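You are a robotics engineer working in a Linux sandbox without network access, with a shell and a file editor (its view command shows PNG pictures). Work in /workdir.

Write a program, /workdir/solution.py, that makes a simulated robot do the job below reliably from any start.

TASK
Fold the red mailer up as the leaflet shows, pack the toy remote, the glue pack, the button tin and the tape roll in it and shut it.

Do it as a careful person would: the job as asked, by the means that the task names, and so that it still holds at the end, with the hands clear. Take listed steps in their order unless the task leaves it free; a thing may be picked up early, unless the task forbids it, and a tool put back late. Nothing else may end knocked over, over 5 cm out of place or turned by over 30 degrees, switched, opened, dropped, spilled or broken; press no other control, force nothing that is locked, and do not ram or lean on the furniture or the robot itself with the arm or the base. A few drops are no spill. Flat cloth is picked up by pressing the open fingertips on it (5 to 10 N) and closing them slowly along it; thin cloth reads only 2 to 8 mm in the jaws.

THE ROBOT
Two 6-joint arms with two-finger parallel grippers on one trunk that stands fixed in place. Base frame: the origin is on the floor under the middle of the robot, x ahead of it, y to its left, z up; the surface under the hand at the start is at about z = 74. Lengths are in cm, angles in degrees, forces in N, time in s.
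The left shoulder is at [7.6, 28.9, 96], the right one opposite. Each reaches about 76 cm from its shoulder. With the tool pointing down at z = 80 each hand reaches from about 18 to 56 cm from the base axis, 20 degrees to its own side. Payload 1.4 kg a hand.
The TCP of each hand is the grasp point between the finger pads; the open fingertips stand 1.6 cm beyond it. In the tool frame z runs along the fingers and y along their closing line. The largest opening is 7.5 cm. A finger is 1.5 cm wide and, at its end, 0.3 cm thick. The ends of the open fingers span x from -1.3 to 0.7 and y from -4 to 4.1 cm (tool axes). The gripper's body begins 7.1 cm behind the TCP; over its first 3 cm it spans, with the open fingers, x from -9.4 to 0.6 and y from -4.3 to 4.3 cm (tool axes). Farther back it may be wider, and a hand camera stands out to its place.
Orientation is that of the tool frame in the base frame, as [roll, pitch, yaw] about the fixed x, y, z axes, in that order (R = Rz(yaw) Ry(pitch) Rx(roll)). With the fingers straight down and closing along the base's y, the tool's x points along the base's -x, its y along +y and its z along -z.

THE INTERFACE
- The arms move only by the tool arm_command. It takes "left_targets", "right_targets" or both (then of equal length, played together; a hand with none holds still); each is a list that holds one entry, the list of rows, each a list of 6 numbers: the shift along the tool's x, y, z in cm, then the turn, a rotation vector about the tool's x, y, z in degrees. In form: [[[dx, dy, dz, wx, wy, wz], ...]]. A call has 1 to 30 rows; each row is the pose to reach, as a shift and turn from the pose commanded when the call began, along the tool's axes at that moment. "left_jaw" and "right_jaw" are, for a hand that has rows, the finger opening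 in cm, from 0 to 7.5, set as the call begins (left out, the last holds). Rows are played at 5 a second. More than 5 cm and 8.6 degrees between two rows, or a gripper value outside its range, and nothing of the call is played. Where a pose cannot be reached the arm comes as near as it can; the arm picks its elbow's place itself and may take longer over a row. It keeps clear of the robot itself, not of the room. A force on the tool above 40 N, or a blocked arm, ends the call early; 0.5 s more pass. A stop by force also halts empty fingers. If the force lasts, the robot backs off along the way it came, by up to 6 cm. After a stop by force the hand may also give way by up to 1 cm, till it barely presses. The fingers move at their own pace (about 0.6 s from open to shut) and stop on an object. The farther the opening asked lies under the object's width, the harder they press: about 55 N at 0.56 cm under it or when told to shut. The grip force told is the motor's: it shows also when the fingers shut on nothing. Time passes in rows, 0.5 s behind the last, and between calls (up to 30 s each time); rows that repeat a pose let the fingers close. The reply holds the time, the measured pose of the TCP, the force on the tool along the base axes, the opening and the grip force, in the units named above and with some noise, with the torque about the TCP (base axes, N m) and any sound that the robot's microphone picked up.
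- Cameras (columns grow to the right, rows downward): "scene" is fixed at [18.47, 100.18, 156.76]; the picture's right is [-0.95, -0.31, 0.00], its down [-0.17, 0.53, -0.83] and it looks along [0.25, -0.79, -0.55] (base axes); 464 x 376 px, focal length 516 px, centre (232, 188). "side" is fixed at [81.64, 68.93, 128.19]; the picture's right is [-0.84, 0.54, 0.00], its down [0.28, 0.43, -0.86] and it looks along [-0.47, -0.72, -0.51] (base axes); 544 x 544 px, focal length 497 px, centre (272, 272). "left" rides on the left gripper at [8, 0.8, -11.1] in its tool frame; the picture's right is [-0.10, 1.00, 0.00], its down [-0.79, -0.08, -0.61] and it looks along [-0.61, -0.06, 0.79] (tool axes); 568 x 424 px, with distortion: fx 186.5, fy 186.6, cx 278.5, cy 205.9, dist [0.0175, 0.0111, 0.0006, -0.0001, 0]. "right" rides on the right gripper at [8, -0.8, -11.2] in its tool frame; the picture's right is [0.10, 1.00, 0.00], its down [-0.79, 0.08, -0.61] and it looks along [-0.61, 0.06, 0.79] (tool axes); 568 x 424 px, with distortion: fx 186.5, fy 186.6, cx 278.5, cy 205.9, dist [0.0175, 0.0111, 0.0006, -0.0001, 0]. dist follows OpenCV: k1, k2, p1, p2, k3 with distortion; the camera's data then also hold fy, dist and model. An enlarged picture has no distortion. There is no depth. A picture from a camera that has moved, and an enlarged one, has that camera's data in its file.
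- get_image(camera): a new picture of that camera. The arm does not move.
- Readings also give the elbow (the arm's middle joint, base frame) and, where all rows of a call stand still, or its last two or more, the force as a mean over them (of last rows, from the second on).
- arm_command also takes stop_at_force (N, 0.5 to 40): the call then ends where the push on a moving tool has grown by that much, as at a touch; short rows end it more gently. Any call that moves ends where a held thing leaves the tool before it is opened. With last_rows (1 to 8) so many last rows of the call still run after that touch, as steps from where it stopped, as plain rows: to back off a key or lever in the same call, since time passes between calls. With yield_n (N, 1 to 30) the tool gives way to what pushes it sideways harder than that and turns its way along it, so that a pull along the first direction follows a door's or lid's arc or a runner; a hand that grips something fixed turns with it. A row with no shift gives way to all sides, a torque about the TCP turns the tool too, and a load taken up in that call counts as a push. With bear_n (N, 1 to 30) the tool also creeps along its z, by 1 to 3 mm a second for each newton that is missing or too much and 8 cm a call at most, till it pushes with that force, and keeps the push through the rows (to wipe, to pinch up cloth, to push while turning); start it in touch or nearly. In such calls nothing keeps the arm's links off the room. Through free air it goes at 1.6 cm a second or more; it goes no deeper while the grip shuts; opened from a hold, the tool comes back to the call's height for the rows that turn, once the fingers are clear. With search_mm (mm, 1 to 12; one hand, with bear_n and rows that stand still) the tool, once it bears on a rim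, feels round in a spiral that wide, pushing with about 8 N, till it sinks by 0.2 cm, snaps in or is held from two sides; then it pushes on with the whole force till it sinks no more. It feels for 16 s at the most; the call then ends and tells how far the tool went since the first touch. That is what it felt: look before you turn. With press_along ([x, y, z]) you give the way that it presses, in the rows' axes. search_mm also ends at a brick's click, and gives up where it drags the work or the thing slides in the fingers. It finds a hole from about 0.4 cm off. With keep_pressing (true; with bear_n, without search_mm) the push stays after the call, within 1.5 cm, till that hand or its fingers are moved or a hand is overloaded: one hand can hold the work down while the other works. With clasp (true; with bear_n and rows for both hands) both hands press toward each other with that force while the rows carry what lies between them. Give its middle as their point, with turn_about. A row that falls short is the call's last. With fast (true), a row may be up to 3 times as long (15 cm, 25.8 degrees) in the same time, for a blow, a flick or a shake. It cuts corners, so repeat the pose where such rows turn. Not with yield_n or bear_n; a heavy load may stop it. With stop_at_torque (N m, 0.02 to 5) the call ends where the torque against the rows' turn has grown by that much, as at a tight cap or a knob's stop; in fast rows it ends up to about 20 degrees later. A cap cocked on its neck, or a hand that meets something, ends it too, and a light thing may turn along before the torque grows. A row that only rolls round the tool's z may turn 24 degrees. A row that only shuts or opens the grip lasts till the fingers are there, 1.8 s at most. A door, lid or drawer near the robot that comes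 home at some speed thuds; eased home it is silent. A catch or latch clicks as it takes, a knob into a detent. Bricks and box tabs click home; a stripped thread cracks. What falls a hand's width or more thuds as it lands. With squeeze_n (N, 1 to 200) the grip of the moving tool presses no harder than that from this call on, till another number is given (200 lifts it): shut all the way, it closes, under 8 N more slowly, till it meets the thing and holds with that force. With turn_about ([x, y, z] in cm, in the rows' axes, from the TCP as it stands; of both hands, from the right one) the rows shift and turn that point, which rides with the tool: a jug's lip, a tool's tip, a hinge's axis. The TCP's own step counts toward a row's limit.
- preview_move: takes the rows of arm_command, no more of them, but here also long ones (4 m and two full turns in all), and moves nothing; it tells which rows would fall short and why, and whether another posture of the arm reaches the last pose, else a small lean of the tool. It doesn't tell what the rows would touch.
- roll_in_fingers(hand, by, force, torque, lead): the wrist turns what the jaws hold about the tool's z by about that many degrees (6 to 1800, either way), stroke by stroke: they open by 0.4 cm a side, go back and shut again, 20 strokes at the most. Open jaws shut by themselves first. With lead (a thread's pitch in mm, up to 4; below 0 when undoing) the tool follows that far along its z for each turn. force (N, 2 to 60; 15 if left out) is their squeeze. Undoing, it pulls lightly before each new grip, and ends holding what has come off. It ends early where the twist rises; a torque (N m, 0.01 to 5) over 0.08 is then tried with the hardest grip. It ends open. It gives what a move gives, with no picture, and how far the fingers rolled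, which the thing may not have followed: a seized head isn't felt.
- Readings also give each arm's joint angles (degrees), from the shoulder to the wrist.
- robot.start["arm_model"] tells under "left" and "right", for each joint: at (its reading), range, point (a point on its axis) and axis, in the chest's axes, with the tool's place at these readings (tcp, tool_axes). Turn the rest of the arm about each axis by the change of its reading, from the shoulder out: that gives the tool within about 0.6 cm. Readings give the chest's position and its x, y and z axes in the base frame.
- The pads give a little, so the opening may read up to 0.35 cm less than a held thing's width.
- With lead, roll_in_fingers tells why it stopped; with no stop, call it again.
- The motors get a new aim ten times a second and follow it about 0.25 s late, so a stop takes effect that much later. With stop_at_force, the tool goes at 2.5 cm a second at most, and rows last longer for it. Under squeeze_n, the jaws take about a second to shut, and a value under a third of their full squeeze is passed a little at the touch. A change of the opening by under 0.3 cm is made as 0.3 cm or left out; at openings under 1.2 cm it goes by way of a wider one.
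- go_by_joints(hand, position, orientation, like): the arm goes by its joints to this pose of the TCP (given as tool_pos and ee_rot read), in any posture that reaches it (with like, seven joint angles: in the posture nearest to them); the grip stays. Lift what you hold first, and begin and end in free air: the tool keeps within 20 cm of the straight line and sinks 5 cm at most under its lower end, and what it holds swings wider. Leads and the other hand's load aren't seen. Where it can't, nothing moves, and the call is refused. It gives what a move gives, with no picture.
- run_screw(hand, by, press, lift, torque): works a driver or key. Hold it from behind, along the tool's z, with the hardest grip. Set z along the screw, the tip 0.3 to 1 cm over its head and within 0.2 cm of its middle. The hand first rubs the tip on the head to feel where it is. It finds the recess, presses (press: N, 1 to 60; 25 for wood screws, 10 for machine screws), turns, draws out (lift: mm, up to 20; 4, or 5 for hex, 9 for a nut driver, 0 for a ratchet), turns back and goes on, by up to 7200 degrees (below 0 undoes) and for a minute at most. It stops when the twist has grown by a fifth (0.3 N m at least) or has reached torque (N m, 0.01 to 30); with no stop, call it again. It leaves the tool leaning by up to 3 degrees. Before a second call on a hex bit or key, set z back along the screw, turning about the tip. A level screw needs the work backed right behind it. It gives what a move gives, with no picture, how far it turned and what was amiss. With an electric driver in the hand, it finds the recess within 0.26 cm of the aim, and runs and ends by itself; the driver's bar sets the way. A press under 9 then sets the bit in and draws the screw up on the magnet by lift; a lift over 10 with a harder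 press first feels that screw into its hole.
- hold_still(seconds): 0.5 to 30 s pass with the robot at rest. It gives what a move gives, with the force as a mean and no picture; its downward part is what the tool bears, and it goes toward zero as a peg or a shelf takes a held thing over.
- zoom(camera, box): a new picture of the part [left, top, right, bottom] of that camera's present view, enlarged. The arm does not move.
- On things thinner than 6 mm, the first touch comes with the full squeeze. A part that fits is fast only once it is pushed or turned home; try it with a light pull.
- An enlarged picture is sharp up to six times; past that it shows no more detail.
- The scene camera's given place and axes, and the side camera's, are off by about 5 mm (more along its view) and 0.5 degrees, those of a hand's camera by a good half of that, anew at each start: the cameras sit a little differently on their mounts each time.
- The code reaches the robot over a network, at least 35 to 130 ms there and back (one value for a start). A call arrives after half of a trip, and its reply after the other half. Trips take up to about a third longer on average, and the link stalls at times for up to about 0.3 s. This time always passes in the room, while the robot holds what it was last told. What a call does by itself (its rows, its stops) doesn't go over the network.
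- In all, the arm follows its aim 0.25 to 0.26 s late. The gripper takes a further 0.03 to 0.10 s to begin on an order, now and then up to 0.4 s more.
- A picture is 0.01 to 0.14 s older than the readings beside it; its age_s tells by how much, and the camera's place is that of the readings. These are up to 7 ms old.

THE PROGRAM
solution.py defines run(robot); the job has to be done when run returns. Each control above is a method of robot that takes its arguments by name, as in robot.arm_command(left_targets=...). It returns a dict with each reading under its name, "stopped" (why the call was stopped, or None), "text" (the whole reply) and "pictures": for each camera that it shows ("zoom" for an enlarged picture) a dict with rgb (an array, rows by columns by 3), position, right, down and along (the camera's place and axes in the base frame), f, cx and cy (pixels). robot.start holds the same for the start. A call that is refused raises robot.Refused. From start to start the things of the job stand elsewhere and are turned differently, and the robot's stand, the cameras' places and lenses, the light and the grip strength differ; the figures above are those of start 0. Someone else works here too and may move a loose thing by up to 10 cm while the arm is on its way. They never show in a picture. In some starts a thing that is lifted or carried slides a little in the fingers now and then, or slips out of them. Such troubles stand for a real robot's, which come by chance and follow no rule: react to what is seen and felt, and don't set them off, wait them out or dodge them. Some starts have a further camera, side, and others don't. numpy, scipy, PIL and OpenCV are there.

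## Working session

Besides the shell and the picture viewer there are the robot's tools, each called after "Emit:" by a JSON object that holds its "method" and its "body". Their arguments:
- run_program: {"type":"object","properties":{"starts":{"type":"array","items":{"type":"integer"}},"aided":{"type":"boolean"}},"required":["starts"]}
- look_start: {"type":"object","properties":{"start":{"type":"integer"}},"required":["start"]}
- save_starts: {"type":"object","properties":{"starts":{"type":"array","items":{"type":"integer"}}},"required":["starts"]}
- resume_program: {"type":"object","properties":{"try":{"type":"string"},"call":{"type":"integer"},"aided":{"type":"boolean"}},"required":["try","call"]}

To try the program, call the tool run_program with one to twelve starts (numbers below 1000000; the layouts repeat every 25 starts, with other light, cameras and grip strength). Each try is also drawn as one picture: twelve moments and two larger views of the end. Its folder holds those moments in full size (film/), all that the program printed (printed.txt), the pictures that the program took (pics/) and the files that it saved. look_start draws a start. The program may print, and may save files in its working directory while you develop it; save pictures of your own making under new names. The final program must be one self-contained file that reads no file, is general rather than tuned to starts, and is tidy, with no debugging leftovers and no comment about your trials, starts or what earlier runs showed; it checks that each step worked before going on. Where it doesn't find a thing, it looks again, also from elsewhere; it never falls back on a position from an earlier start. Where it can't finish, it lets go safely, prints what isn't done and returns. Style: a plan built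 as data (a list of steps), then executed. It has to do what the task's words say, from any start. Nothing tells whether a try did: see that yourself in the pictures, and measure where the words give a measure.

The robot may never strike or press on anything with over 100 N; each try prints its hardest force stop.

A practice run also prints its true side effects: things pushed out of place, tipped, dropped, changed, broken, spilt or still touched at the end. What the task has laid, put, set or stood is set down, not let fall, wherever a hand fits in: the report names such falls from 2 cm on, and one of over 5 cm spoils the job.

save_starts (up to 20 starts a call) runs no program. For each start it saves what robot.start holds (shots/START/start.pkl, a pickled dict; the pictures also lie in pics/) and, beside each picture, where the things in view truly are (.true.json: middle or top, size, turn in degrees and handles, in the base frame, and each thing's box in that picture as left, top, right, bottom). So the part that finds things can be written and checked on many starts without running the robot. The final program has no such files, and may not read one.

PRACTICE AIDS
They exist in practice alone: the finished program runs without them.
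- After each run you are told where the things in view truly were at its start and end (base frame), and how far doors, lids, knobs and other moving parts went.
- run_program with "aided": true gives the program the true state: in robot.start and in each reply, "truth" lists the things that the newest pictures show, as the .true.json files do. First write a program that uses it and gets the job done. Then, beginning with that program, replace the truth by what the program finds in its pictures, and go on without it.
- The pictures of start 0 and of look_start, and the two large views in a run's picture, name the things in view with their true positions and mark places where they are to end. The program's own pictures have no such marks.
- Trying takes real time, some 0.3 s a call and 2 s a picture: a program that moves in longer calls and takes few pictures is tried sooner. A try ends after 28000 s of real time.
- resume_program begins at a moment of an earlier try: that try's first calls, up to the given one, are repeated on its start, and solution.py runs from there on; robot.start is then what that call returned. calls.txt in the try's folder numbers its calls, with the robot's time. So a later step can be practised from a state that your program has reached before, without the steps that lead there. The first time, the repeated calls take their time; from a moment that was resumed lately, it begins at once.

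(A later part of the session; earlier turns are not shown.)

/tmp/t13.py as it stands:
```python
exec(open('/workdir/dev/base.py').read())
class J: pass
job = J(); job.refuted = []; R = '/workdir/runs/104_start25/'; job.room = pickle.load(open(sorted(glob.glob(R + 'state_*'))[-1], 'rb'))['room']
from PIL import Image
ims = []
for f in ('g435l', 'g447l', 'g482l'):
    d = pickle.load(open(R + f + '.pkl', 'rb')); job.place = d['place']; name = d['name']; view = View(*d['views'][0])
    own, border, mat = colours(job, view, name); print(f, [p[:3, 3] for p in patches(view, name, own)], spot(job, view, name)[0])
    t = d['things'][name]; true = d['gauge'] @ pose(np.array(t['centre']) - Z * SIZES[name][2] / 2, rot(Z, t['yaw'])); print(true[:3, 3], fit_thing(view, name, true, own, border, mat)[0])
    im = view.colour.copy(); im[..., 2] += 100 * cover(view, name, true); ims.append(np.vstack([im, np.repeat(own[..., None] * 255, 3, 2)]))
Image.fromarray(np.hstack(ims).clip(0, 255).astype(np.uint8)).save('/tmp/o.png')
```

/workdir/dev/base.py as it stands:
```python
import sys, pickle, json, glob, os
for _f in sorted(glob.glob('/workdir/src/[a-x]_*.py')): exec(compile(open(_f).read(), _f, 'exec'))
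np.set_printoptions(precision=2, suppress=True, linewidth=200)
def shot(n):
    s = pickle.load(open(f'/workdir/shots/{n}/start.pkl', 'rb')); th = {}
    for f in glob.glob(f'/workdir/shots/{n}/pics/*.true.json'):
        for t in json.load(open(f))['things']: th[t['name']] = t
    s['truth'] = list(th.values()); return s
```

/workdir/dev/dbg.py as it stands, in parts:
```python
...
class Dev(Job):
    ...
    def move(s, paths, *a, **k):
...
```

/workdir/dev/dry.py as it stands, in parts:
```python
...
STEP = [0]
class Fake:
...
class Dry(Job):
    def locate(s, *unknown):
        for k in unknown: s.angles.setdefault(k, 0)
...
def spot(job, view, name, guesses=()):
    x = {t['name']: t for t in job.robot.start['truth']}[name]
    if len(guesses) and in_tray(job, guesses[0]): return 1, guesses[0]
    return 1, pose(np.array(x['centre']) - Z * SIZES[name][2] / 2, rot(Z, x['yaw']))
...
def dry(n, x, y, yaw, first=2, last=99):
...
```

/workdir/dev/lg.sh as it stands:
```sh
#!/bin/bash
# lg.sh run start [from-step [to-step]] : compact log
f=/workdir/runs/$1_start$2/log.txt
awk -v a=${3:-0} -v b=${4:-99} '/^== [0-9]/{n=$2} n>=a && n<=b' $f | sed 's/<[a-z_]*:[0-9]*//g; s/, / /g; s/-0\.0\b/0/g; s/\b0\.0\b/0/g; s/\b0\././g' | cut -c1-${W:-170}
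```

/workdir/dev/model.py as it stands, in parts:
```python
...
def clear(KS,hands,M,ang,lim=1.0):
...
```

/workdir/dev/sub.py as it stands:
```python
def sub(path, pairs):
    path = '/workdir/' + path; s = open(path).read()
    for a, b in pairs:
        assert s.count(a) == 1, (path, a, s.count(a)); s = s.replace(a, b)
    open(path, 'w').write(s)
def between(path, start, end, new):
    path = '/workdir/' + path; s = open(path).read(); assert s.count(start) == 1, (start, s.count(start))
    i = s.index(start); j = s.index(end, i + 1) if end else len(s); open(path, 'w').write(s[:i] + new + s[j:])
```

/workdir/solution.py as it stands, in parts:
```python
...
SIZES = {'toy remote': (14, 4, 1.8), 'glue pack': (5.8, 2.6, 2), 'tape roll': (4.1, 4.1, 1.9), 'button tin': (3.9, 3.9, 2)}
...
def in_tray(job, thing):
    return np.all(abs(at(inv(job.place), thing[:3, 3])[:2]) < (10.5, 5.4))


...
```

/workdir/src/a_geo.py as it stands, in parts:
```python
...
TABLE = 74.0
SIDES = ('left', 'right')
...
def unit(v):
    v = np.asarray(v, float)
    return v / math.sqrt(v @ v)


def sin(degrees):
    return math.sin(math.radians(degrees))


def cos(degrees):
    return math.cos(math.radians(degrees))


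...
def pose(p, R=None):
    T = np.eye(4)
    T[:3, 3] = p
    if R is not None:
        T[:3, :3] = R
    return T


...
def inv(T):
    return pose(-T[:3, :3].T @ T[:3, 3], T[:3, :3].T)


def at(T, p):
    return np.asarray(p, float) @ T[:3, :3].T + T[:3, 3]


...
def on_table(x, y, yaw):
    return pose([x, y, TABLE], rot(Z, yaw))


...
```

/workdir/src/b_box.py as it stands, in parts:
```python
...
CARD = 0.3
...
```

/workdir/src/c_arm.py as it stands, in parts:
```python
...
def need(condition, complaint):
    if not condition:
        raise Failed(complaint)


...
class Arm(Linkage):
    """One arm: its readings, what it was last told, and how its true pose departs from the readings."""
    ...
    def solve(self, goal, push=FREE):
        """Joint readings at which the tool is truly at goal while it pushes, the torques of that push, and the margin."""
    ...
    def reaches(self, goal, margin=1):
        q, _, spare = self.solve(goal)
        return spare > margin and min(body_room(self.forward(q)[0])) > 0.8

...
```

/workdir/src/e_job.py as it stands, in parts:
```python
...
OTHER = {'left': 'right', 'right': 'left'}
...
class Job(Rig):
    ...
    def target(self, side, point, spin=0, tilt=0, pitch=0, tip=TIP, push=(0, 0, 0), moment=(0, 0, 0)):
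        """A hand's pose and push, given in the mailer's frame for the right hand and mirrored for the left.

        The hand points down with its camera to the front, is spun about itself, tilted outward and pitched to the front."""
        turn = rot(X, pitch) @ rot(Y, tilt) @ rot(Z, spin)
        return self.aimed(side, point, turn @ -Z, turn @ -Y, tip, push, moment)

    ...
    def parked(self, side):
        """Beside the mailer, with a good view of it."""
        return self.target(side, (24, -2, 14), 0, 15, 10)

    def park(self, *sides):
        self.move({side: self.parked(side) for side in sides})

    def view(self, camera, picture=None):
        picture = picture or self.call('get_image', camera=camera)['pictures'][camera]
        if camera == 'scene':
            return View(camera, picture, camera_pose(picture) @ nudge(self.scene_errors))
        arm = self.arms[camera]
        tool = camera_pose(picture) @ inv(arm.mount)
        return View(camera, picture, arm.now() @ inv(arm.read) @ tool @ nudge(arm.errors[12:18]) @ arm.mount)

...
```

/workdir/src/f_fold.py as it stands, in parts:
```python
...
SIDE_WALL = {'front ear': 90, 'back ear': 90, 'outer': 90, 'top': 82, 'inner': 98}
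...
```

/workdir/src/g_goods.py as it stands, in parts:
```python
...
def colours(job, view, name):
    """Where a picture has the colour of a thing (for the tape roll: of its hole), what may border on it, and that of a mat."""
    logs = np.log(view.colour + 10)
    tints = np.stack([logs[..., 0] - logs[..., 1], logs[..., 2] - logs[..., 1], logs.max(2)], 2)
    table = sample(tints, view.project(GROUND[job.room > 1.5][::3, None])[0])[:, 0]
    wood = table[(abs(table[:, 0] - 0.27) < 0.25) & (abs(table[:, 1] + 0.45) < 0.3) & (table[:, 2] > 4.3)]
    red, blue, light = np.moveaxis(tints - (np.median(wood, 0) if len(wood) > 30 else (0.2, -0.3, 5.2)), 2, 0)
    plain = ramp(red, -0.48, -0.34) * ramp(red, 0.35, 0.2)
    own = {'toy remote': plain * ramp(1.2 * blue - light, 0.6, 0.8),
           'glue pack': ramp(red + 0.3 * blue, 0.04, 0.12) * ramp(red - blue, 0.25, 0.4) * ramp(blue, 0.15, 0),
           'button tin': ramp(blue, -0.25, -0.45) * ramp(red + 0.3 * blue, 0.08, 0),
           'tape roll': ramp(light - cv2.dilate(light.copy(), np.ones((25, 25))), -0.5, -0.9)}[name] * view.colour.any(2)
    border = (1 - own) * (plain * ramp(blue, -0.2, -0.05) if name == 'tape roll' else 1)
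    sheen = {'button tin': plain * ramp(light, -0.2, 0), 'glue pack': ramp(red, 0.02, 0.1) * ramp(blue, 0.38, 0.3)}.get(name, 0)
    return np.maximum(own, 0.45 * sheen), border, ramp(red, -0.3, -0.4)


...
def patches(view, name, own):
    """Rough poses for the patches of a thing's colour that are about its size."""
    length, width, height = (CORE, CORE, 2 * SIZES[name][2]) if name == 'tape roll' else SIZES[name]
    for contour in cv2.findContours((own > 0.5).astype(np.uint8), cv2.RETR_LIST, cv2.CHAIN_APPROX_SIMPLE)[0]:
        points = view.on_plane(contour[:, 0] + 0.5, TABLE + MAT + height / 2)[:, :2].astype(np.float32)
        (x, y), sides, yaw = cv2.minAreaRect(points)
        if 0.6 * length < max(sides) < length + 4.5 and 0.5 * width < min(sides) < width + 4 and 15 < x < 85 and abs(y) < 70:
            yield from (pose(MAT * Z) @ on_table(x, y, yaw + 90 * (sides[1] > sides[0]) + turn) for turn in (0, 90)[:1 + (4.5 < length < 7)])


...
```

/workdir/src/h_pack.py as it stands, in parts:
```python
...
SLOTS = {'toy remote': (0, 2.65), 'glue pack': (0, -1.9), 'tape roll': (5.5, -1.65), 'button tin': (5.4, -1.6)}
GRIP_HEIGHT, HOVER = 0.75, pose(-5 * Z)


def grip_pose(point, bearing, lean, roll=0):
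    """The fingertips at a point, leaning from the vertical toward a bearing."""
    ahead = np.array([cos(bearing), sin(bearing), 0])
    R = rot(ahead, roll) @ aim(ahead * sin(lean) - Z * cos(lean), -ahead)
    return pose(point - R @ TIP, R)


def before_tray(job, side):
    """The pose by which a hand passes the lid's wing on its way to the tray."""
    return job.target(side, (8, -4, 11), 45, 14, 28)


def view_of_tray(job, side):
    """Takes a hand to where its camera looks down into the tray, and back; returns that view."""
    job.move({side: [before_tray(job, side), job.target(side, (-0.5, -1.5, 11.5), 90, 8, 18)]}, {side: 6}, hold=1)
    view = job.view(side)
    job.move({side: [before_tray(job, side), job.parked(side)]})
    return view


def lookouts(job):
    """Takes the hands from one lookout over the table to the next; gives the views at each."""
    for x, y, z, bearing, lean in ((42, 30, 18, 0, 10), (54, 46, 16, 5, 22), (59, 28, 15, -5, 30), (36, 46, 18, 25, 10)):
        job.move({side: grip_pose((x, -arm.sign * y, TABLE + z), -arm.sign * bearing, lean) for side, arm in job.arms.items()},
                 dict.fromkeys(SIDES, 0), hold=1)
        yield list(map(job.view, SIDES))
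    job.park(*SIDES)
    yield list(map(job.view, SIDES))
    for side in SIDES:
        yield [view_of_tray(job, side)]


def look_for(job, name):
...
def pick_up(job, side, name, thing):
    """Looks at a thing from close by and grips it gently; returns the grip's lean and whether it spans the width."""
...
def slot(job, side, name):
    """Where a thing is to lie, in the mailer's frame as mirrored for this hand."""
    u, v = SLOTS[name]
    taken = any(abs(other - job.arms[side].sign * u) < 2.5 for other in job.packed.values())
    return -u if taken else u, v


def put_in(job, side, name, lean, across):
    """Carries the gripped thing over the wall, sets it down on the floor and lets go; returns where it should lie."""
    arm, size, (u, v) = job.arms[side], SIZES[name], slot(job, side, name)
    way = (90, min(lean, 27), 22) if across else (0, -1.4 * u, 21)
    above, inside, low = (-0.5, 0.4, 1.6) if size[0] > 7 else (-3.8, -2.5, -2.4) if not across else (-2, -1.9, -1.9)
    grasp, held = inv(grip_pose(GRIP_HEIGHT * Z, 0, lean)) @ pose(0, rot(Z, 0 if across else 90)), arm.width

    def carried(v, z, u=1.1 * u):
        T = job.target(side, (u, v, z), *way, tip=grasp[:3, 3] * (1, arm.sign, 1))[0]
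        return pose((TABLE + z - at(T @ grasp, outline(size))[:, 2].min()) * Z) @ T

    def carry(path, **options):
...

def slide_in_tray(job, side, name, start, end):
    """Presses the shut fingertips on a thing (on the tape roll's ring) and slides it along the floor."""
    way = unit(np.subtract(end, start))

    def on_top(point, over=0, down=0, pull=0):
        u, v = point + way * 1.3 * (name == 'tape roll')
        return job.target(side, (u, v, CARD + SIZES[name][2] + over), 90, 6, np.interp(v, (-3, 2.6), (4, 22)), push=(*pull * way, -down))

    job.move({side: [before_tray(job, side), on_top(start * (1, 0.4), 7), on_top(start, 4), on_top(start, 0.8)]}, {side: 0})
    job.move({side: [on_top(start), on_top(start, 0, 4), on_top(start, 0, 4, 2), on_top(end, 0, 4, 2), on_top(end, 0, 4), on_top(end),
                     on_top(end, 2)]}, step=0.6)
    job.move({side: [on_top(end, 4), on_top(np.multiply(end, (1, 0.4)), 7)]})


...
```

```bash
cd /workdir; cat src/i_shut.py; sed -n 215,429p src/f_fold.py
```

```text
# ---------------------------------------------------------------- shutting

def offset(job, side, target, shift):
    """A target's pose, shifted along the mailer's axes."""
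    return pose(job.place[:3, :3] @ np.multiply(shift, (job.arms[side].sign, 1, 1))) @ target[0]


def turn_wing(job, side):
    """Pinches a wing of the lid and turns it in."""
    wing = side + ' wing'

    def held(angle, moment=0):
        T = panel('wing', back=90, lid=job.angles['lid'], wing=angle)
        return job.aimed(side, at(T, (13.2, 17.2, CARD / 2)), T[:3, :3] @ (-1, -1, 0), T[:3, :3] @ X, moment=-moment * Z)

    hold_wall(job, OTHER[side], 14, 8)
    job.locate()
    if job.angles.get(wing, 0) > 50:
        return
    job.move({side: [job.target(side, (21, 2, 15), 50, 35, 8), withdrawn(held(0), 5)]}, {side: 4.5})
    job.move({side: held(0)}, step=1.5)
    pinch(job, side, held(0), 'wing')
    job.move({side: [held(angle, min(angle / 3, 12)) for angle in np.linspace(10, 125, 8)]}, hold=3)
    kept = job.arms[side].width > 0.1
    job.move({side: [held(100, 6), held(70)]})
    job.move({side: [held(70)] * 2 + [withdrawn(held(70), 4.5)]}, {side: 3})
    need(kept, 'the wing slipped out of the fingers')
    job.angles[wing] = 68


def crease_wing(job, side):
    """Pushes the wing on with the front finger while the other passes behind the lid, then pinches wing and lid together."""
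    opening = 5

    def finger(u, v, inward=0, back=0):
        return job.target(side, (u, v, 12.2), 90, np.interp(u, (7, 13), (66, 52)), 0, (0, opening / 2, 1.6), (-inward, back, 0))

    pushed = finger(5.6, 3.3, 1, 2)
    job.move({side: [job.target(side, (17, 2, 14), 50, 40, 15), finger(15.5, 1.8)]}, {side: opening})
    job.move({side: [finger(12.3, 1.8), finger(10.3, 1.8, 2), finger(8, 2.4, 2.5, 1), pushed]}, step=0.7, hold=2)
    job.move({side: [pushed] * 4 + [finger(5.6, 2.9)]}, {side: 0}, hold=9, squeeze_n=15)
    flattened = 0.45 < job.arms[side].width < 1.5
    job.wait(3)
    job.move({side: [finger(5.6, 2.9)] * 3 + [finger(5.8, 1)]}, {side: 7.5}, step=0.7, hold=1, squeeze_n=200)
    job.move({side: finger(15, 1)}, step=2)
    job.move({side: [job.target(side, (20, 1, 14), 50, 38, 8), job.parked(side)]})
    need(flattened, 'the wing does not turn far enough')
    job.angles[side + ' wing'] = 99


def crease_tuck(job, side):
    """Pinches the tuck flap and bends it as far as the wings allow."""
    helper = OTHER[side]

    def held(tuck, lid, tuck_moment=0, lid_moment=0, out=0):
        force = (tuck_moment - lid_moment) / 10.47
        point = at(panel('tuck', back=90, lid=lid, tuck=tuck), (2.5 + out * sin(30), 24.27 + out * cos(30), CARD / 2))
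        return job.target(side, point, 90, 30, lid + tuck, push=force * np.array([0, cos(lid), sin(lid)]),
                          moment=(tuck_moment + 2.6 * force * cos(tuck)) * X)

    def moment(angle):
        return math.copysign(min(0.36 * abs(angle), 9 + 0.085 * abs(angle)), angle)

    hold_wall(job, helper, 14, 8)
    job.locate('lid', 'tuck')
    tuck, lid = job.angles['tuck'], job.angles['lid']
    job.move({side: [offset(job, side, held(tuck, lid, out=6), (4, -8, 0)), held(tuck, lid, out=6)]}, {side: 4.5})
    job.move({side: held(tuck, lid)}, step=1.5)
    pinch(job, side, held(tuck, lid), 'tuck flap')
    stages = ((10, 0), (25, 0), (40, -3), (55, -8), (70, -14), (85, -20), (100, -29), (112, -37), (122, -45))
    job.move({side: [held(tuck, lid, moment(tuck), moment(lid)) for tuck, lid in stages],
              helper: on_wall(job, helper, 89, 14, 8, brace=(0, -1.5))}, turn=6, hold=2)
    job.wait(6)
    job.move({side: [held(100, -35, 9, -5), held(75, -15, 0, 3), held(72, 3, 0, 8), held(73, -6)], helper: on_wall(job, helper, 89, 10, 8)})
    job.move({side: [held(73, -6)] * 2 + [held(73, -6, out=6), job.target(side, (14, 0, 22), 90, 30, 20), job.parked(side)]}, {side: 4})
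    release_wall(job)
    job.angles.update(front=90, lid=-8, tuck=66)
    job.locate('lid', 'tuck')
    need(job.angles['tuck'] > 40, 'the tuck flap springs back too far')


def fork(job, side, point, pitch, offside=0, push=(0, 0)):
    """The open fingers, one before the other, with a point between their tips (offside: cm toward the front finger)."""
    return job.target(side, point, 90, 26, pitch, (0.6, offside, 1.6), (0, *push))


def cage_tuck(job, side):
    """Leads the lid forward by a fingertip on its flap, drives the open fingers over both so that the flap folds in, and pinches them."""
    rest, opening = job.angles['lid'], 3.9
    lid = max(25, rest + 12)

    def leading(lid, tuck, pitch, *push):
        return fork(job, side, at(panel('tuck', back=90, lid=lid, tuck=tuck), (0.3, 24.4, 0)), pitch, opening / 2, push)

    def wedge(*push):
        ends = at(panel('lid', back=90, lid=lid), (0.3, 18.4, 0)), at(panel('tuck', back=90, lid=lid, tuck=116), (0.3, 24.95, 0))
        return fork(job, side, np.mean(ends, 0), lid - 32, 0, push)

    start, lids = leading(rest, job.angles['tuck'], 12, 0, 0), rest + (lid - rest) * np.array([0.2, 0.55, 0.85])
    job.move({side: [offset(job, side, start, shift) for shift in ((14, -3, 4), (0, 0, 4), (0, 0, 1.2))]}, {side: opening}, squeeze_n=200)
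    job.move({side: [start, leading(lids[0], 76, 7, -0.7, -2), leading(lids[1], 88, 0, -0.3, -3.5), leading(lids[2], 96, -6, 0.5, -4.5)]},
             step=0.7)
    job.move({side: wedge(2.4, -7)}, step=0.2, hold=4)
    job.move({side: wedge(2, -7)}, {side: 0}, hold=4, squeeze_n=10)
    need(2.8 < job.arms[side].width < 4.5, 'the lid slipped out of the pinch')


def on_lid(job, side, touch, lid, pitch, opening, force=0, over=0):
    """The rear fingertip on the lid; touch is its place along the lid's crease and its distance from it."""
    point = at(panel('lid', back=90, lid=lid), (touch[0], 11.2 + touch[1], 0)) + over * Z
    return fork(job, side, point, pitch, -opening / 2, (0, -force))


def swing_lid(job, side):
    """Swings the pinched lid down until its flap is inside the front wall, and eases the pinch; returns where it touches the lid."""
    arm = job.arms[side]
    width, grasp = arm.width, inv(job.place) @ arm.now()
    u, v, z = at(grasp, (0.6, -arm.sign * width / 2, 1.6)) - (0, 5.4, 5.95)
    start, touch = math.degrees(math.atan2(-v, z)), (arm.sign * u, math.hypot(v, z))
    pitch = math.degrees(math.atan2(grasp[1, 2], -grasp[2, 2]))
    job.move({side: [on_lid(job, side, touch, lid, pitch + lid - start, width, np.interp(lid, (25, 45, 70), (4.3, 3.5, 3)))
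                     for lid in np.linspace(start + 3, 70, 6)]}, step=0.5, turn=4, hold=1)
    need(arm.width > 1.5, 'the lid slipped out of the pinch')
    job.move({side: [on_lid(job, side, touch, lid, pitch, width + 0.4, 5) for lid, pitch in ((72, 27), (78, 13), (84, 3))]},
             {side: width + 0.4}, turn=4, squeeze_n=200)
    return touch


def look_at_lid(job):
    job.tell_apart(*(dict(lid=lid, tuck=179 - lid) for lid in (91, 81, 73)), *(dict(lid=lid, tuck=70) for lid in (-10, 10, 30, 50)))
    job.locate(*['lid'] if job.angles['lid'] < 65 else [])


def shut_lid(job, side):
    """Brings the lid down with its flap inside the front wall, then presses it home with the rear finger."""
    arm, beside, touch = job.arms[side], job.target(side, (16, -2, 14), 60, 15, 10), (0.3, 7.4)
    if job.angles['lid'] < 65:
        cage_tuck(job, side)
        touch = swing_lid(job, side)
    else:
        job.move({side: [beside, *(on_lid(job, side, touch, 78, 3, 5, over=over) for over in (5, 1))]}, {side: 5}, squeeze_n=200)
    for force in (10, 13, 16):
        job.move({side: [on_lid(job, side, touch, 90, 3, 5, share * force) for share in (0.6, 1)]}, {side: 5}, step=0.5, hold=2)
        job.wait(6)
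        home = at(arm.now(), TIP)[2] < at(arm.goal, TIP)[2] + 0.6
        if home:
            break
    job.move({side: [*(on_lid(job, side, touch, 90, 3, 5, over=over) for over in (0, 7)), beside, job.parked(side)]})
    job.wait(3)
    look_at_lid(job)
    need(home, 'the lid does not go all the way down')
    need(job.angles['lid'] > 85, 'the lid springs open')
def fold_back_ear(job, side):
    """While the other hand lifts the blank, slips the shut fingers under the back ear; then turns the ear over."""
    helper, ear = OTHER[side], side + ' back ear'

    def under(angle, beyond=0):
        force, radius = min(angle, 150) / 60, np.interp(angle, (15, 60), (2.7, 3.4)) + beyond
        return job.target(side, at(panel('back_ear', back_ear=angle), (10.5 + radius, 7.4, -CARD)), 0, np.interp(angle, (15, 120), (40, 5)), 8,
                          push=(-force * sin(angle), 0, force * cos(angle)))

    hold_wall(job, helper)
    job.move({side: [job.target(side, (17.5, 7.4, 11), 0, 30, 8), job.target(side, (17.5, 7.4, 2), 0, 40, 8)],
              helper: [on_wall(job, helper, 86), on_wall(job, helper, 84, up=3)]}, {side: 0})
    job.move({side: [job.target(side, (16.8, 7.4, 0.7), 0, 40, 8), under(15)]}, step=0.8)
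    job.move({helper: [on_wall(job, helper, 84), on_wall(job, helper, 92, 10, 15)]}, step=1)
    job.move({side: [under(angle) for angle in np.linspace(15, 163, 11)]}, step=1, turn=4, hold=5)
    job.move({side: [under(140), under(115), under(90), under(75), under(75, 5.6)]}, step=1.5)
    job.park(side)
    job.angles.update({ear: 87, 'front': 91})
    job.locate()
    need(job.measure(ear, {}) > 40, 'the back ear springs back too far')


def on_strip(job, side, u, z, tilt, outward=0, down=0):
    """The fingers at the middle of the strip that makes the side wall."""
    return job.target(side, (u, -0.5, z), 0, tilt, np.interp(u, (14, 19), (33, 0)), push=(outward, 0, -down))


def loosen_strip(job, side):
    """While the other hand lifts the blank, gets under the side strip and bends it up, so that its end stays off the table."""
    helper, outer = OTHER[side], side + ' outer'

    def path(*rows):
        return [on_strip(job, side, *row) for row in rows]

    hold_wall(job, helper)
    job.move({side: path((24.5, 11, 40), (24.5, 2, 40)), helper: [on_wall(job, helper, 86), on_wall(job, helper, 84, up=4)]}, {side: 0})
    job.move({side: path((23.5, 1.2, 40), (21.3, 1.1, 40))}, step=0.8)
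    job.move({helper: [on_wall(job, helper, 84), on_wall(job, helper, 90, 12, 10)]}, step=1)
    job.move({side: path((20.3, 3, 40, -0.3, -1), (19, 4.6, 40, -0.6, -1), (18.3, 5.3, 40, -0.8, -1))}, step=0.8, hold=2)
    lifted = job.measure(outer, {'front': 90, outer: 18, side + ' top': 20, side + ' inner': 14}) > 2
    job.move({side: path((19, 4, 40), (20.5, 2.2, 40), (21.5, 1.1, 40), (24.5, 1.6, 40), (25, 9, 35))}, step=1.2)
    job.park(side)
    job.angles.update({outer: 8 * lifted, side + ' top': 4 * lifted})
    need(lifted, 'the side strip stays flat')


def recentre(job, side):
    """Carries the mailer by its front wall back to its place if it has crept away."""
    hold_wall(job, side)
    job.locate()
    for slack in (1, 2, 2):
        if not near(job.place, job.home, 0.7 * slack, 2 * slack):
            lifted = on_wall(job, side, 86, up=1.5)
            job.place = blend(job.place, job.home, 1.15)
            job.move({side: [lifted, on_wall(job, side, 86, up=1.5), on_wall(job, side, 86), on_wall(job, side, 89, 8)]}, step=0.6, turn=2)
            job.locate()


def on_back_ear(job, side, angle, pitch, press=0, moment=0, brace=0, out=0):
    """The hand that holds the back wall at an angle by its folded ear."""
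    _, v, z = at(panel('back', back=angle), (0, 8.1, 2.65)) + out * np.array([0, -sin(pitch), cos(pitch)])
    return job.target(side, (10.5, v, z), 0, 0, pitch, push=(-brace, 0, -press), moment=(moment + press * (v - 5.4), 0, 0))


def take_back_ear(job, side, angle, pitch):
    job.move({side: [on_back_ear(job, side, angle, pitch + 14, out=9), on_back_ear(job, side, angle, pitch + 4, out=4)]}, {side: 3})
    job.move({side: on_back_ear(job, side, angle, pitch)}, step=1.5)
    pinch(job, side, on_back_ear(job, side, angle, pitch), 'back ear')


def leave_back_ear(job, side, angle):
    path = [on_back_ear(job, side, angle, 43, out=out) for out in (0, 0, 5.5)]
    job.move({side: path + [job.target(side, (18.5, -2, 12), 0, 20, 22), job.parked(side)]}, {side: 3})


def turn_back(job, side, start, end, pitch):
    job.move({side: [on_back_ear(job, side, angle, pitch + angle - start, 8 + angle / 22, 0.6 * spring(angle))
                     for angle in np.linspace(start, end, 8)]}, hold=3)
    job.angles['back'] = end


def raise_back(job, side):
    """One hand turns the back wall half up by its ear, the other takes over and holds it upright."""
    helper, angle = OTHER[side], job.angles.get('back', 0)
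    if angle > 78:
        return
    if angle < 35:
        hold_wall(job, helper)
        take_back_ear(job, side, angle, angle + 2)
        turn_back(job, side, angle, 41, angle + 2)
        release_wall(job)
        job.loose |= {'lid', 'tuck'}
        job.locate('back')
        take_back_ear(job, helper, 41, -4)
        job.move({helper: on_back_ear(job, helper, 41, -4, 8, 17), side: on_back_ear(job, side, 41, 43)})
        leave_back_ear(job, side, 41)
        angle = 41
    else:
        hold_wall(job, side)
        job.locate('back')
        angle = job.angles['back']
        take_back_ear(job, helper, angle, angle - 45)
        job.move({helper: on_back_ear(job, helper, angle, angle - 45, 8, 5)})
        release_wall(job)
    job.holder = 'back'
    turn_back(job, helper, angle, 88, angle - 45)
    job.locate('back')
    need(job.angles['back'] > 78, 'the back wall is not upright')


def steadying(job, side, brace=0):
    """The hand that keeps the tray still while the other closes a side."""
    if job.holder == 'back':
        return on_back_ear(job, side, 88, 43, 12, 32, brace)
    return on_wall(job, side, 89, 12, 8, brace=(brace, 0))


def roll_strip(job, side):
    """Pushes the side strip up and rolls it over the ears with one finger; ends with a finger on each side of the wall."""
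    helper = OTHER[side]

    def path(*rows):
        return [on_strip(job, side, *row) for row in rows]

    if job.angles.get(side + ' outer', 0) < 30:
        job.move({side: path((25, 9, 35), (24.3, 2, 40), (23.4, 0.7, 40), (21.3, 0.7, 40)), helper: steadying(job, helper)},
                 {side: 0}, step=2)
        job.move({side: path((19.5, 3.8, 40, -0.5, -1), (16.6, 6.5, 35, -1.3, -0.9), (13.6, 7.8, 22, -1.5, -0.5), (11.2, 8.4, 8, -1.5)),
                  helper: steadying(job, helper, 1)}, step=0.8, turn=5)
        job.move({side: path((11, 8.4, 4, -1.5))}, {side: 3}, hold=2)
        job.move({side: path((10.3, 7.5, 4, -1.5, 2), (9.9, 6.5, 4, -1.5, 4), (9.9, 5.7, 4, -1.5, 8), (9.9, 5.3, 4, -1.5, 8),
                             (9.9, 4, 0, 0.5, 4))}, step=0.1)
    else:
        job.move({side: path((17, 12, 33), (13, 6.2, 33)), helper: steadying(job, helper)}, {side: 7.5}, step=2)
        job.move({side: path((9.5, 7, 36), (8, 7.3, 38, -1.5)), helper: steadying(job, helper, 1)}, step=0.8)
        job.move({side: path((10.1, 6.2, 42, -1.5))}, {side: 2.2}, step=0.8, hold=2)
        job.move({side: path((10, 5.4, 22, -1.5, 3), (10, 4.2, 0, -0.5, 4))}, step=0.1, turn=2)
    job.move({side: path((9.9, 2.2, 0, 1.5, 2.5))}, step=0.2, hold=2)


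def on_side(job, side, z, down=0, u=10.45):
    """The fingers on the doubled side wall."""
    return job.target(side, (u, -0.5, z), 0, 0, 33, push=(0, 0, -down))


def clicked(job, side):
    return job.clicks > job.clicks_before.setdefault(side, job.clicks)


def stroke_side(job, side):
    """Pinches the two layers of the side wall together and bears down; as the grip eases, it strokes the inner one into its slots.

    Returns how far out the wall was felt."""
    helper, arm = OTHER[side], job.arms[side]
    for ease in (0.08, 0.12, 0.05, 0.1):
        job.move({side: on_side(job, side, 2.6), helper: steadying(job, helper)}, {side: 0}, step=0.25, hold=8, squeeze_n=200)
        need(0.6 < arm.width < 1.3, 'the side wall does not close')
        u = arm.sign * at(inv(job.place) @ arm.now(), TIP)[0]
        job.move({side: [on_side(job, side, 2.6, 0, u), on_side(job, side, 2.4, 14, u)]}, hold=1)
        with contextlib.suppress(Failed):                     # a stop means that the stroke has reached the floor
            job.move({side: [on_side(job, side, 1.3, 14, u), on_side(job, side, 1.3, 0, u)]}, {side: arm.width + ease}, step=0.15)
        if not clicked(job, side):
            job.move({side: on_side(job, side, 1.3, 0, u), helper: steadying(job, helper)}, {side: 2.4}, hold=3)
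            job.move({side: on_side(job, side, 1.3, 0, u)}, {side: 0}, hold=8, squeeze_n=2)
        caught = clicked(job, side) or arm.width < 1.05
        job.move({side: on_side(job, side, 1.3, 0, u)}, {side: 3}, hold=2, squeeze_n=200)
        if caught:
            return u
    raise Failed('the tabs of the side wall do not catch')


def close_side(job, side):
    """Rolls the side wall in and presses it down until its tabs click into the floor."""
    closed, sprung = ({f'{side} {name}': angle for name, angle in shape.items()} for shape in (SIDE_WALL, SPRUNG_WALL))
    if job.holder != 'back':
        hold_wall(job, OTHER[side], 12, 8)
    for _ in range(3):
        if clicked(job, side):
            break
        if job.angles.get(side + ' outer', 0) > 30:
            job.tell_apart(closed, sprung)
            job.locate()
        if job.angles.get(side + ' outer', 0) < 80:
            roll_strip(job, side)
        else:
            job.move({side: [on_side(job, side, 10, 0, 15), on_side(job, side, 8.5), on_side(job, side, 2.6)]}, {side: 3}, step=1.5)
        job.angles.update(sprung)
        felt = stroke_side(job, side)
        job.move({side: on_side(job, side, 8.5, 0, felt)}, step=2)
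        for shift, force in ((-0.15, 12), (-0.1, 18)):
            if not clicked(job, side):
                job.move({side: on_side(job, side, 8.5, 0, felt + shift)}, {side: 0}, hold=2)
                job.move({side: [on_side(job, side, *row, felt + shift) for row in ((6.3, 0), (6.15, 4), (6.1, force))]}, step=0.7, hold=3)
                job.move({side: [on_side(job, side, z, 0, felt + shift) for z in (6.2, 9)]}, step=1)
        job.move({side: [job.target(side, (17, -3, 12), 0, 12, 25), job.parked(side)]})
    need(clicked(job, side), 'the tabs of the side wall did not click home')
    job.angles.update(closed, front=88, back=88)
    job.locate()


def leave_back(job, side):
    """This hand takes the front wall, and the other lets go of the back ear."""
    if job.holder == 'back':
        job.holder = None
        hold_wall(job, side, 12, 8)
        job.move({OTHER[side]: on_back_ear(job, OTHER[side], 88, 43)})
        leave_back_ear(job, OTHER[side], 88)
    job.locate()


def finish_tray(job):
    release_wall(job)
    job.angles.update(front=90, back=90)
    job.loose -= {'front', 'back'}
    job.locate()
```

```bash
cd /workdir; cp -r src src_old_104; cat > /tmp/e1.py <<'E'
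exec(open('/workdir/dev/sub.py').read())
sub('/workdir/src/g_goods.py', [
("""np.ones((25, 25))), -0.5, -0.9)}[name] * view.colour.any(2)
""", """np.ones((25, 25))), -0.5, -0.9)}[name]
    own = own * cv2.erode(view.colour.any(2).astype(np.uint8), np.ones((13, 13)))
"""),
("""    for contour in cv2.findContours((own > 0.5).astype(np.uint8), cv2.RETR_LIST, cv2.CHAIN_APPROX_SIMPLE)[0]:
""", """    masks = [cv2.morphologyEx((own > 0.5).astype(np.uint8), cv2.MORPH_OPEN, np.ones((size, size))) for size in (1, 5)]
    for contour in (contour for mask in masks for contour in cv2.findContours(mask, cv2.RETR_LIST, cv2.CHAIN_APPROX_SIMPLE)[0]):
""")])
E
python3 dev/t12.py 101 104 2>&1 | head -12 > /tmp/before.txt; python3 /tmp/e1.py; python3 /tmp/t13.py; time python3 dev/t12.py 101 104 | head -12; cat /tmp/before.txt
```

```text
g435l [] 0
[37.23 24.19 74.8 ] False
g447l [] 0
[37.23 24.19 74.8 ] 0.788528
g482l [] 0
[37.23 24.19 74.8 ] 0.79432684
toy remote far   21 q [0.79 0.8  0.81] bias [-0.04 -0.06] sd [0.2  0.23] max [0.48 0.62] yaw 3 false []
toy remote close 24 q [0.73 0.83 0.86] bias [ 0.04 -0.01] sd [0.44 0.25] max [1.86 0.87] yaw 1 false []
toy remote tray  23 q [0.8  0.83 0.84] bias [-0.21  0.08] sd [0.09 0.07] max [0.38 0.2 ] yaw 1 false []
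glue pack  far   29 q [0.37 0.85 0.93] bias [-0.11  0.07] sd [0.29 0.37] max [1.23 1.43] yaw 68 false [0.44 0.45]
glue pack  close 23 q [0.78 0.8  0.91] bias [-0.05  0.08] sd [0.19 0.16] max [0.64 0.41] yaw 8 false []
glue pack  tray  21 q [0.86 0.88 0.97] bias [-0.24  0.06] sd [0.1  0.09] max [0.45 0.21] yaw 5 false []
tape roll  far   21 q [0.35 0.67 0.98] bias [-0.1  0. ] sd [0.75 0.22] max [3.38 0.76]  false [0.51 0.52 0.53 0.55]
tape roll  close 17 q [0.99 0.99 1.  ] bias [ 0.04 -0.13] sd [0.16 0.11] max [0.3  0.31]  false [0.45 0.47 0.47 0.49]
tape roll  tray  23 q [0.7  0.8  0.83] bias [-0.24  0.07] sd [0.09 0.06] max [0.38 0.25]  false []
button tin far   19 q [0.76 0.92 0.99] bias [-0.02  0.  ] sd [0.15 0.09] max [0.41 0.25]  false []
button tin close 19 q [0.93 0.99 1.  ] bias [-0.12  0.09] sd [0.09 0.1 ] max [0.26 0.32]  false []
button tin tray  21 q [0.86 0.88 0.91] bias [-0.26  0.05] sd [0.11 0.12] max [0.39 0.31]  false []
toy remote far   21 q [0.79 0.8  0.81] bias [-0.04 -0.06] sd [0.2  0.23] max [0.48 0.62] yaw 3 false []
toy remote close 24 q [0.73 0.83 0.86] bias [ 0.04 -0.01] sd [0.44 0.25] max [1.86 0.87] yaw 1 false []
toy remote tray  23 q [0.8  0.83 0.84] bias [-0.21  0.08] sd [0.09 0.07] max [0.38 0.2 ] yaw 1 false []
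glue pack  far   29 q [0.37 0.85 0.93] bias [-0.11  0.07] sd [0.29 0.37] max [1.23 1.43] yaw 68 false [0.44 0.45]
glue pack  close 23 q [0.78 0.8  0.91] bias [-0.05  0.08] sd [0.19 0.16] max [0.64 0.41] yaw 8 false []
glue pack  tray  21 q [0.86 0.88 0.97] bias [-0.24  0.06] sd [0.1  0.09] max [0.45 0.21] yaw 5 false []
tape roll  far   21 q [0.35 0.67 0.98] bias [-0.1  0. ] sd [0.75 0.22] max [3.38 0.76]  false [0.51 0.52 0.53 0.55]
tape roll  close 17 q [0.99 0.99 1.  ] bias [ 0.04 -0.13] sd [0.16 0.11] max [0.3  0.31]  false [0.45 0.47 0.47 0.49]
tape roll  tray  23 q [0.7  0.8  0.83] bias [-0.24  0.07] sd [0.09 0.06] max [0.38 0.25]  false []
button tin far   19 q [0.76 0.92 0.99] bias [-0.02  0.  ] sd [0.15 0.09] max [0.41 0.25]  false []
button tin close 19 q [0.93 0.99 1.  ] bias [-0.12  0.09] sd [0.09 0.1 ] max [0.26 0.32]  false []
button tin tray  21 q [0.86 0.88 0.91] bias [-0.26  0.05] sd [0.11 0.12] max [0.39 0.31]  false []Traceback (most recent call last):
  File "/tmp/e1.py", line 2, in <module>
    sub('/workdir/src/g_goods.py', [
    ~~~^^^^^^^^^^^^^^^^^^^^^^^^^^^^^
    ("""np.ones((25, 25))), -0.5, -0.9)}[name] * view.colour.any(2)
    ^^^^^^^^^^^^^^^^^^^^^^^^^^^^^^^^^^^^^^^^^^^^^^^^^^^^^^^^^^^^^^^
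    ...<5 lines>...
        for contour in (contour for mask in masks for contour in cv2.findContours(mask, cv2.RETR_LIST, cv2.CHAIN_APPROX_SIMPLE)[0]):
        ^^^^^^^^^^^^^^^^^^^^^^^^^^^^^^^^^^^^^^^^^^^^^^^^^^^^^^^^^^^^^^^^^^^^^^^^^^^^^^^^^^^^^^^^^^^^^^^^^^^^^^^^^^^^^^^^^^^^^^^^^^^^
    """)])
    ^^^^^^
  File "<string>", line 2, in sub
FileNotFoundError: [Errno 2] No such file or directory: '/workdir//workdir/src/g_goods.py'

real	0m39.684s
user	0m56.070s
sys	0m2.919s
```

```bash
cd /workdir; cat > /tmp/cov.py <<'E'
exec(open('/workdir/dev/base.py').read())
s = shot(0); arm = Arm(s, 'left'); pic = s['pictures']['left']
place = on_table(40, 0, -90)
class J(Job):
    def __init__(j): j.arms = {k: Arm(s, k) for k in SIDES}; j.place = place
job = J()
L = [grip_pose((x, y, TABLE + z), b, lean) for x, y, z, b, lean in eval(sys.argv[1])] + [job.parked('left')[0]]
print([arm.reaches(T, 3) for T in L], [arm.solve(T)[0].round(0) for T in L[-2:]])
for x in range(72, 20, -4):
    row = ''
    for y in range(60, -1, -4):
        c = ''
        for i, T in enumerate(L):
            cam = T @ arm.mount; P = np.array([(x + 7 * cos(a), y + 7 * sin(a), 75.5) for a in range(0, 360, 45)]); q = at(inv(cam), P); px = 186.5 * q[:, :2] / q[:, 2:] + (278.5, 206)
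            ok = (q[:, 2] > 0).all() and (px[:, 0] > 30).all() and (px[:, 0] < 530).all() and (px[:, 1] > 18).all() and (px[:, 1] < 400).all()
            ok = ok and not ((px[:, 1] > 180) & (abs(px[:, 0] - 278) < (px[:, 1] - 175) * 0.8)).any() and np.linalg.norm(q.mean(0)) < 42
            if ok: c += str(i)
        row += (c or '.').ljust(5)[:5]
    print(x, row)
E
python3 /tmp/cov.py "((42,30,18,0,10),(54,46,16,5,22),(59,28,15,-5,30),(36,46,18,25,10),(31,30,19,0,0))"
```

```text
[np.True_, np.True_, np.True_, np.True_, np.True_, np.True_] [array([ -0.,   5., 107.,  68.,  90.,  -0.]), array([  2.,  13., 110.,  46.,  75.,   2.])]
72 1    1    2    2    2    2    12   12   2    2    2    2    2    2    .    .    
68 1    1    .    2    2    2    12   12   12   12   2    2    2    2    2    .    
64 1    1    1    1    1    12   12   12   12   12   12   2    2    2    2    .    
60 1    1    1    1    01   015  15   1    1    1    2    2    2    2    .    .    
56 1    1    1    015  015  0135 135  135  1    .    .    0    0    .    .    .    
52 .    .    0    0    05   035  035  35   3    3    0    0    0    0    5    .    
48 .    0    0    0    04   035  035  035  35   03   0    0    0    05   05   5    
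44 3    .    0    034  034  0345 035  035  035  03   0    05   045  05   05   5    
40 3    3    34   34   34   34   35   35   035  05   05   045  045  045  5    5    
36 3    34   34   34   34   34   4    4    .    .    45   45   45   45   5    5    
32 3    34   34   4    4    4    4    4    4    4    4    4    4    4    4    .    
28 .    .    .    4    4    4    4    4    4    4    4    4    4    4    4    .    
24 .    .    .    .    .    .    .    .    .    .    .    .    .    4    .    .    
```

```bash
cd /workdir; sed -i "s#'/workdir/src/#'src/#" /tmp/e1.py; python3 /tmp/e1.py; cat > /tmp/e2.py <<'E'
exec(open('/workdir/dev/sub.py').read())
sub('src/h_pack.py', [
("""    for x, y, z, bearing, lean in ((42, 30, 18, 0, 10), (54, 46, 16, 5, 22), (59, 28, 15, -5, 30), (36, 46, 18, 25, 10)):
""", """    for x, y, z, bearing, lean in TABLE_LOOKOUTS:
"""),
("""GRIP_HEIGHT, HOVER = 0.75, pose(-5 * Z)
""", """GRIP_HEIGHT, HOVER = 0.75, pose(-5 * Z)
TABLE_LOOKOUTS = [(42, 30, 18, 0, 10), (54, 46, 16, 5, 22), (59, 28, 15, -5, 30), (36, 46, 18, 25, 10), (31, 30, 19, 0, 0)]
"""),
('''    """Where a thing is to lie, in the mailer's frame as mirrored for this hand."""
    u, v = SLOTS[name]
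    taken = any(abs(other - job.arms[side].sign * u) < 2.5 for other in job.packed.values())
    return -u if taken else u, v
''', '''    """Where a thing is to lie, in the mailer's frame: toward this hand's side, unless that place is taken."""
    own = np.multiply(SLOTS[name], (job.arms[side].sign, 1))
    return own * (-1, 1) if any(abs(u - own[0]) < 2.5 for u in job.packed.values()) else own
'''),
('''    arm, size, (u, v) = job.arms[side], SIZES[name], slot(job, side, name)
''', '''    arm, size = job.arms[side], SIZES[name]
    u, v = slot(job, side, name) * (arm.sign, 1)
''')])
s = open('/workdir/src/h_pack.py').read(); s = s[:s.index('def slide_in_tray')] + '''def slide_in_tray(job, name, start, end):
    """While one hand holds the tray down, the other presses on a thing (on the tape roll's ring) and slides it along the floor."""
    side = 'right' if end[0] > 0 else 'left'
    helper, (start, end) = OTHER[side], np.multiply([start, end], (job.arms[side].sign, 1))
    way = unit(end - start)

    def on_top(point, over=0, down=0, pull=0):
        u, v = point + way * 1.3 * (name == 'tape roll')
        return job.target(side, (u, v, CARD + SIZES[name][2] + over), 90, 6, np.interp(v, (-3, 2.6), (4, 22)), push=(*pull * way, -down))

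    def on_rim(z, down=0):
        return job.target(helper, (10.3, -2, z), 0, 40, 28, push=(0, 0, -down))

    job.move({side: [before_tray(job, side), on_top(start * (1, 0.4), 7), on_top(start, 4), on_top(start, 0.8)], helper: [on_rim(9), on_rim(7)]},
             dict.fromkeys(SIDES, 0))
    job.move({helper: [on_rim(6.1), on_rim(6.1, 12)]}, step=0.6)
    drag = [on_top(start, 0, 4), on_top(start, 0, 4, 2.5), on_top(end, 0, 4, 2.5), on_top(end, 0, 4)]
    job.move({side: [on_top(start), *drag, on_top(end), on_top(end, 2)]}, step=0.6)
    job.move({side: [on_top(end, 4), on_top(end * (1, 0.4), 7)], helper: [on_rim(6.1), on_rim(9)]})
    job.park(helper)
    job.move({side: [before_tray(job, side), job.parked(side)]})


def pack(job, name):
    """Finds a thing and puts it in the tray; looks how it lies there and, if need be, slides it into its slot."""
    thing = look_for(job, name)
    side = 'left' if thing[1, 3] > job.place[1, 3] else 'right'
    job.park(OTHER[side])
    if not in_tray(job, thing):
        thing = put_in(job, side, name, *pick_up(job, side, name, thing))
    for slides_left in (2, 1, 0):
        view = view_of_tray(job, side)
        job.locate()
        quality, thing = spot(job, view, name, thing)
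        need(quality > 0.3 and in_tray(job, thing), f'the {name} is not in the tray')
        seen = at(inv(job.place), thing[:3, 3])[:2]
        if not slides_left or np.all(abs(seen - slot(job, side, name)) < (1.1, 0.85)):
            break
        slide_in_tray(job, name, seen, slot(job, side, name))
    job.packed[name] = seen[0]
'''
open('/workdir/src/h_pack.py', 'w').write(s)
E
python3 /tmp/e2.py; python3 /tmp/t13.py; time python3 dev/t12.py 101 104 | head -12
cat > /tmp/d5.py <<'E'
import os; os.environ['FULL']='1'
src = open('/workdir/dev/dry.py').read().split("if __name__")[0]; exec(src)
for (x, y, yaw) in ((39, 0, -91.5), (42.5, 0, -90), (37.5, 3, -94), (39.5, -5.5, -90)):
    for name, start, end in (('toy remote', (1.6, 2.65), (0, 2.65)), ('toy remote', (-1.6, 1.2), (0, 2.65)), ('glue pack', (1.5, -3.3), (0, -1.9)), ('button tin', (7.4, -3), (5.4, -1.6)), ('button tin', (3.4, -3), (5.4, -1.6)), ('tape roll', (-7.4, -3), (-5.5, -1.65))):
        F = Fake(3); F.job = None; job = F.job = Dry(F); job.place = job.home = on_table(x, y, yaw); F.jaw = dict.fromkeys(SIDES, 0)
        job.angles = dict(front=90, back=90, lid=0, **{f'{s} {k}': v for s in SIDES for k, v in SIDE_WALL.items()}); job.park(*SIDES); WORST.clear(); STEP[0] = 18
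        slide_in_tray(job, name, np.array(start), np.array(end))
        out = ['%s %.1f %s' % (k[0], v[0], v[1]) for k, v in WORST.items()]
        if out: print((x, y, yaw), name, start, out)
E
python3 /tmp/d5.py | cut -c1-250
```

```text
g435l [array([37.2 , 23.82, 74.8 ]), array([57.66, 68.16, 74.8 ]), array([37.4 , 24.05, 74.8 ])] 0.4783122
[37.23 24.19 74.8 ] False
g447l [array([37.34, 23.71, 74.8 ])] 0.81126606
[37.23 24.19 74.8 ] 0.8201756
g482l [array([37.39, 23.73, 74.8 ])] 0.81682795
[37.23 24.19 74.8 ] 0.8245073
toy remote far   26 q [0.72 0.79 0.82] bias [-0.01 -0.09] sd [0.18 0.21] max [0.48 0.52] yaw 2 false [0.4  0.41 0.45]
toy remote close 24 q [0.75 0.83 0.86] bias [ 0.04 -0.01] sd [0.43 0.26] max [1.83 0.95] yaw 3 false []
toy remote tray  23 q [0.81 0.83 0.84] bias [-0.21  0.08] sd [0.09 0.07] max [0.38 0.2 ] yaw 1 false []
glue pack  far   30 q [0.37 0.83 0.94] bias [-0.15  0.15] sd [0.31 0.55] max [1.23 2.34] yaw 68 false [0.44 0.45]
glue pack  close 23 q [0.78 0.8  0.91] bias [-0.05  0.07] sd [0.19 0.16] max [0.64 0.41] yaw 8 false []
glue pack  tray  21 q [0.86 0.89 0.97] bias [-0.26  0.06] sd [0.1 0.1] max [0.45 0.21] yaw 5 false []
tape roll  far   20 q [0.6  0.68 0.98] bias [ 0.05 -0.04] sd [0.16 0.14] max [0.33 0.39]  false [0.53 0.53 0.55 0.56]
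tape roll  close 17 q [0.99 1.   1.  ] bias [ 0.04 -0.13] sd [0.16 0.11] max [0.3  0.28]  false [0.48 0.48 0.49 0.51]
tape roll  tray  23 q [0.7  0.8  0.83] bias [-0.23  0.08] sd [0.09 0.06] max [0.38 0.25]  false []
button tin far   19 q [0.76 0.92 0.99] bias [-0.03 -0.  ] sd [0.16 0.09] max [0.41 0.19]  false []
button tin close 19 q [0.95 0.99 1.  ] bias [-0.11  0.09] sd [0.09 0.1 ] max [0.26 0.32]  false []
button tin tray  21 q [0.86 0.88 0.91] bias [-0.27  0.06] sd [0.11 0.1 ] max [0.4  0.21]  false []
(39, 0, -91.5) toy remote (1.6, 2.65) ['ARMS 0.2 hands', 'ARMS 0.2 hands', 'ARMS 2.3 hands']
(39, 0, -91.5) toy remote (-1.6, 1.2) ['ARMS 2.1 hands']
(39, 0, -91.5) glue pack (1.5, -3.3) ['ARMS 0.1 hand-link', 'ARMS 0.3 hand-link', 'ARMS 2.4 hands']
(42.5, 0, -90) toy remote (1.6, 2.65) ['ARMS 0.2 hands', 'ARMS 0.2 hands', 'ARMS 2.3 hands']
(42.5, 0, -90) toy remote (-1.6, 1.2) ['ARMS 2.1 hands']
(42.5, 0, -90) glue pack (1.5, -3.3) ['ARMS 0.0 hand-link', 'ARMS 0.2 hand-link', 'ARMS 2.4 hands']
(42.5, 0, -90) button tin (7.4, -3) ['BOX 0.8 right motor tuck tip [ 7.4 -3.   2.3]']
(37.5, 3, -94) toy remote (1.6, 2.65) ['ARMS 0.2 hands', 'ARMS 0.2 hands', 'ARMS 2.3 hands']
(37.5, 3, -94) toy remote (-1.6, 1.2) ['ARMS 2.0 hands']
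(37.5, 3, -94) glue pack (1.5, -3.3) ['ARMS 0.1 hand-link', 'ARMS 0.2 hand-link', 'ARMS 2.4 hands']
(37.5, 3, -94) tape roll (-7.4, -3) ['BOX 0.8 left motor tuck tip [-6.3 -2.2  3. ]', 'BOX 0.8 left motor tuck tip [-6.3 -2.2  2.2]']
(39.5, -5.5, -90) toy remote (1.6, 2.65) ['ARMS -0.2 hand-link', 'ARMS 0.1 hand-link', 'ARMS 2.4 hands']
(39.5, -5.5, -90) toy remote (-1.6, 1.2) ['ARMS 2.1 hands']
(39.5, -5.5, -90) glue pack (1.5, -3.3) ['ARMS 0.0 hand-link', 'ARMS 0.1 hand-link', 'ARMS 2.5 hands']
(39.5, -5.5, -90) button tin (7.4, -3) ['BOX 0.7 right motor tuck tip [ 7.4 -3.   3.1]', 'BOX 0.6 right motor tuck tip [ 7.4 -3.   2.3]']
real	0m49.528s
user	1m16.752s
sys	0m2.938s
```

```bash
cd /workdir; cat > /tmp/e3.py <<'E'
exec(open('/workdir/dev/sub.py').read())
sub('src/h_pack.py', [("side = 'right' if end[0] > 0 else 'left'", "side = 'right' if start[0] > 0 else 'left'"),
 ("90, 6, np.interp(v, (-3, 2.6), (4, 22))", "90, 9, np.interp(v, (-3, 2.6), (7, 24))")])
E
python3 /tmp/e3.py; python3 /tmp/d5.py | cut -c1-250; W=150 dev/lg.sh 104 53 21 21 | grep -E 'spot|FAILED|==' | head -20; grep -h 'tape roll.*not where' runs/10[134]_*/log.txt | wc -l
```

```text
(39, 0, -91.5) toy remote (-1.6, 1.2) ['ARMS 2.3 hands']
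(42.5, 0, -90) toy remote (1.6, 2.65) ['ARMS 2.5 hands']
(42.5, 0, -90) toy remote (-1.6, 1.2) ['ARMS 2.3 hands']
(37.5, 3, -94) toy remote (-1.6, 1.2) ['ARMS 2.4 hands']
(39.5, -5.5, -90) toy remote (1.6, 2.65) ['ARMS 2.4 hands']
(39.5, -5.5, -90) toy remote (-1.6, 1.2) ['ARMS 2.4 hands']
== 21 pack the tape roll call 504 t 649
  spot 513 look_for:3 l q 1.00 [55.5 29.9 74.8] err [-.1 0 0]
  spot 513 look_for:3 r q .48 [72.3 -28.9 74.0] err [16.7 -58.8 -.8]
  spot 517 pick_up:5 l q .18 [57.1 27.0 74.8] err [-2.0 -9.8 0]
FAILED 517 Failed('the tape roll is not where it was seen') 
== recover call 518
== recovered call 530
== 21 pack the tape roll call 531 t 675
  spot 537 look_for:3 l q .99 [59.1 36.6 74.8] err [.1 -.2 0]
  spot 537 look_for:3 r q .43 [39.7 5.4 74.3] err [-19.4 -31.4 -.5]
  spot 541 pick_up:5 l q 1.00 [58.9 36.8 74.8] err [-.2 -.1 0]
  spot 564 pack:9 l q .80 [37.8 8.8 74.3] err [.1 -.2 0]
  spot 573 pack:9 l q .91 [37.9 7.5 74.3] err [0 -.3 0]
5
```

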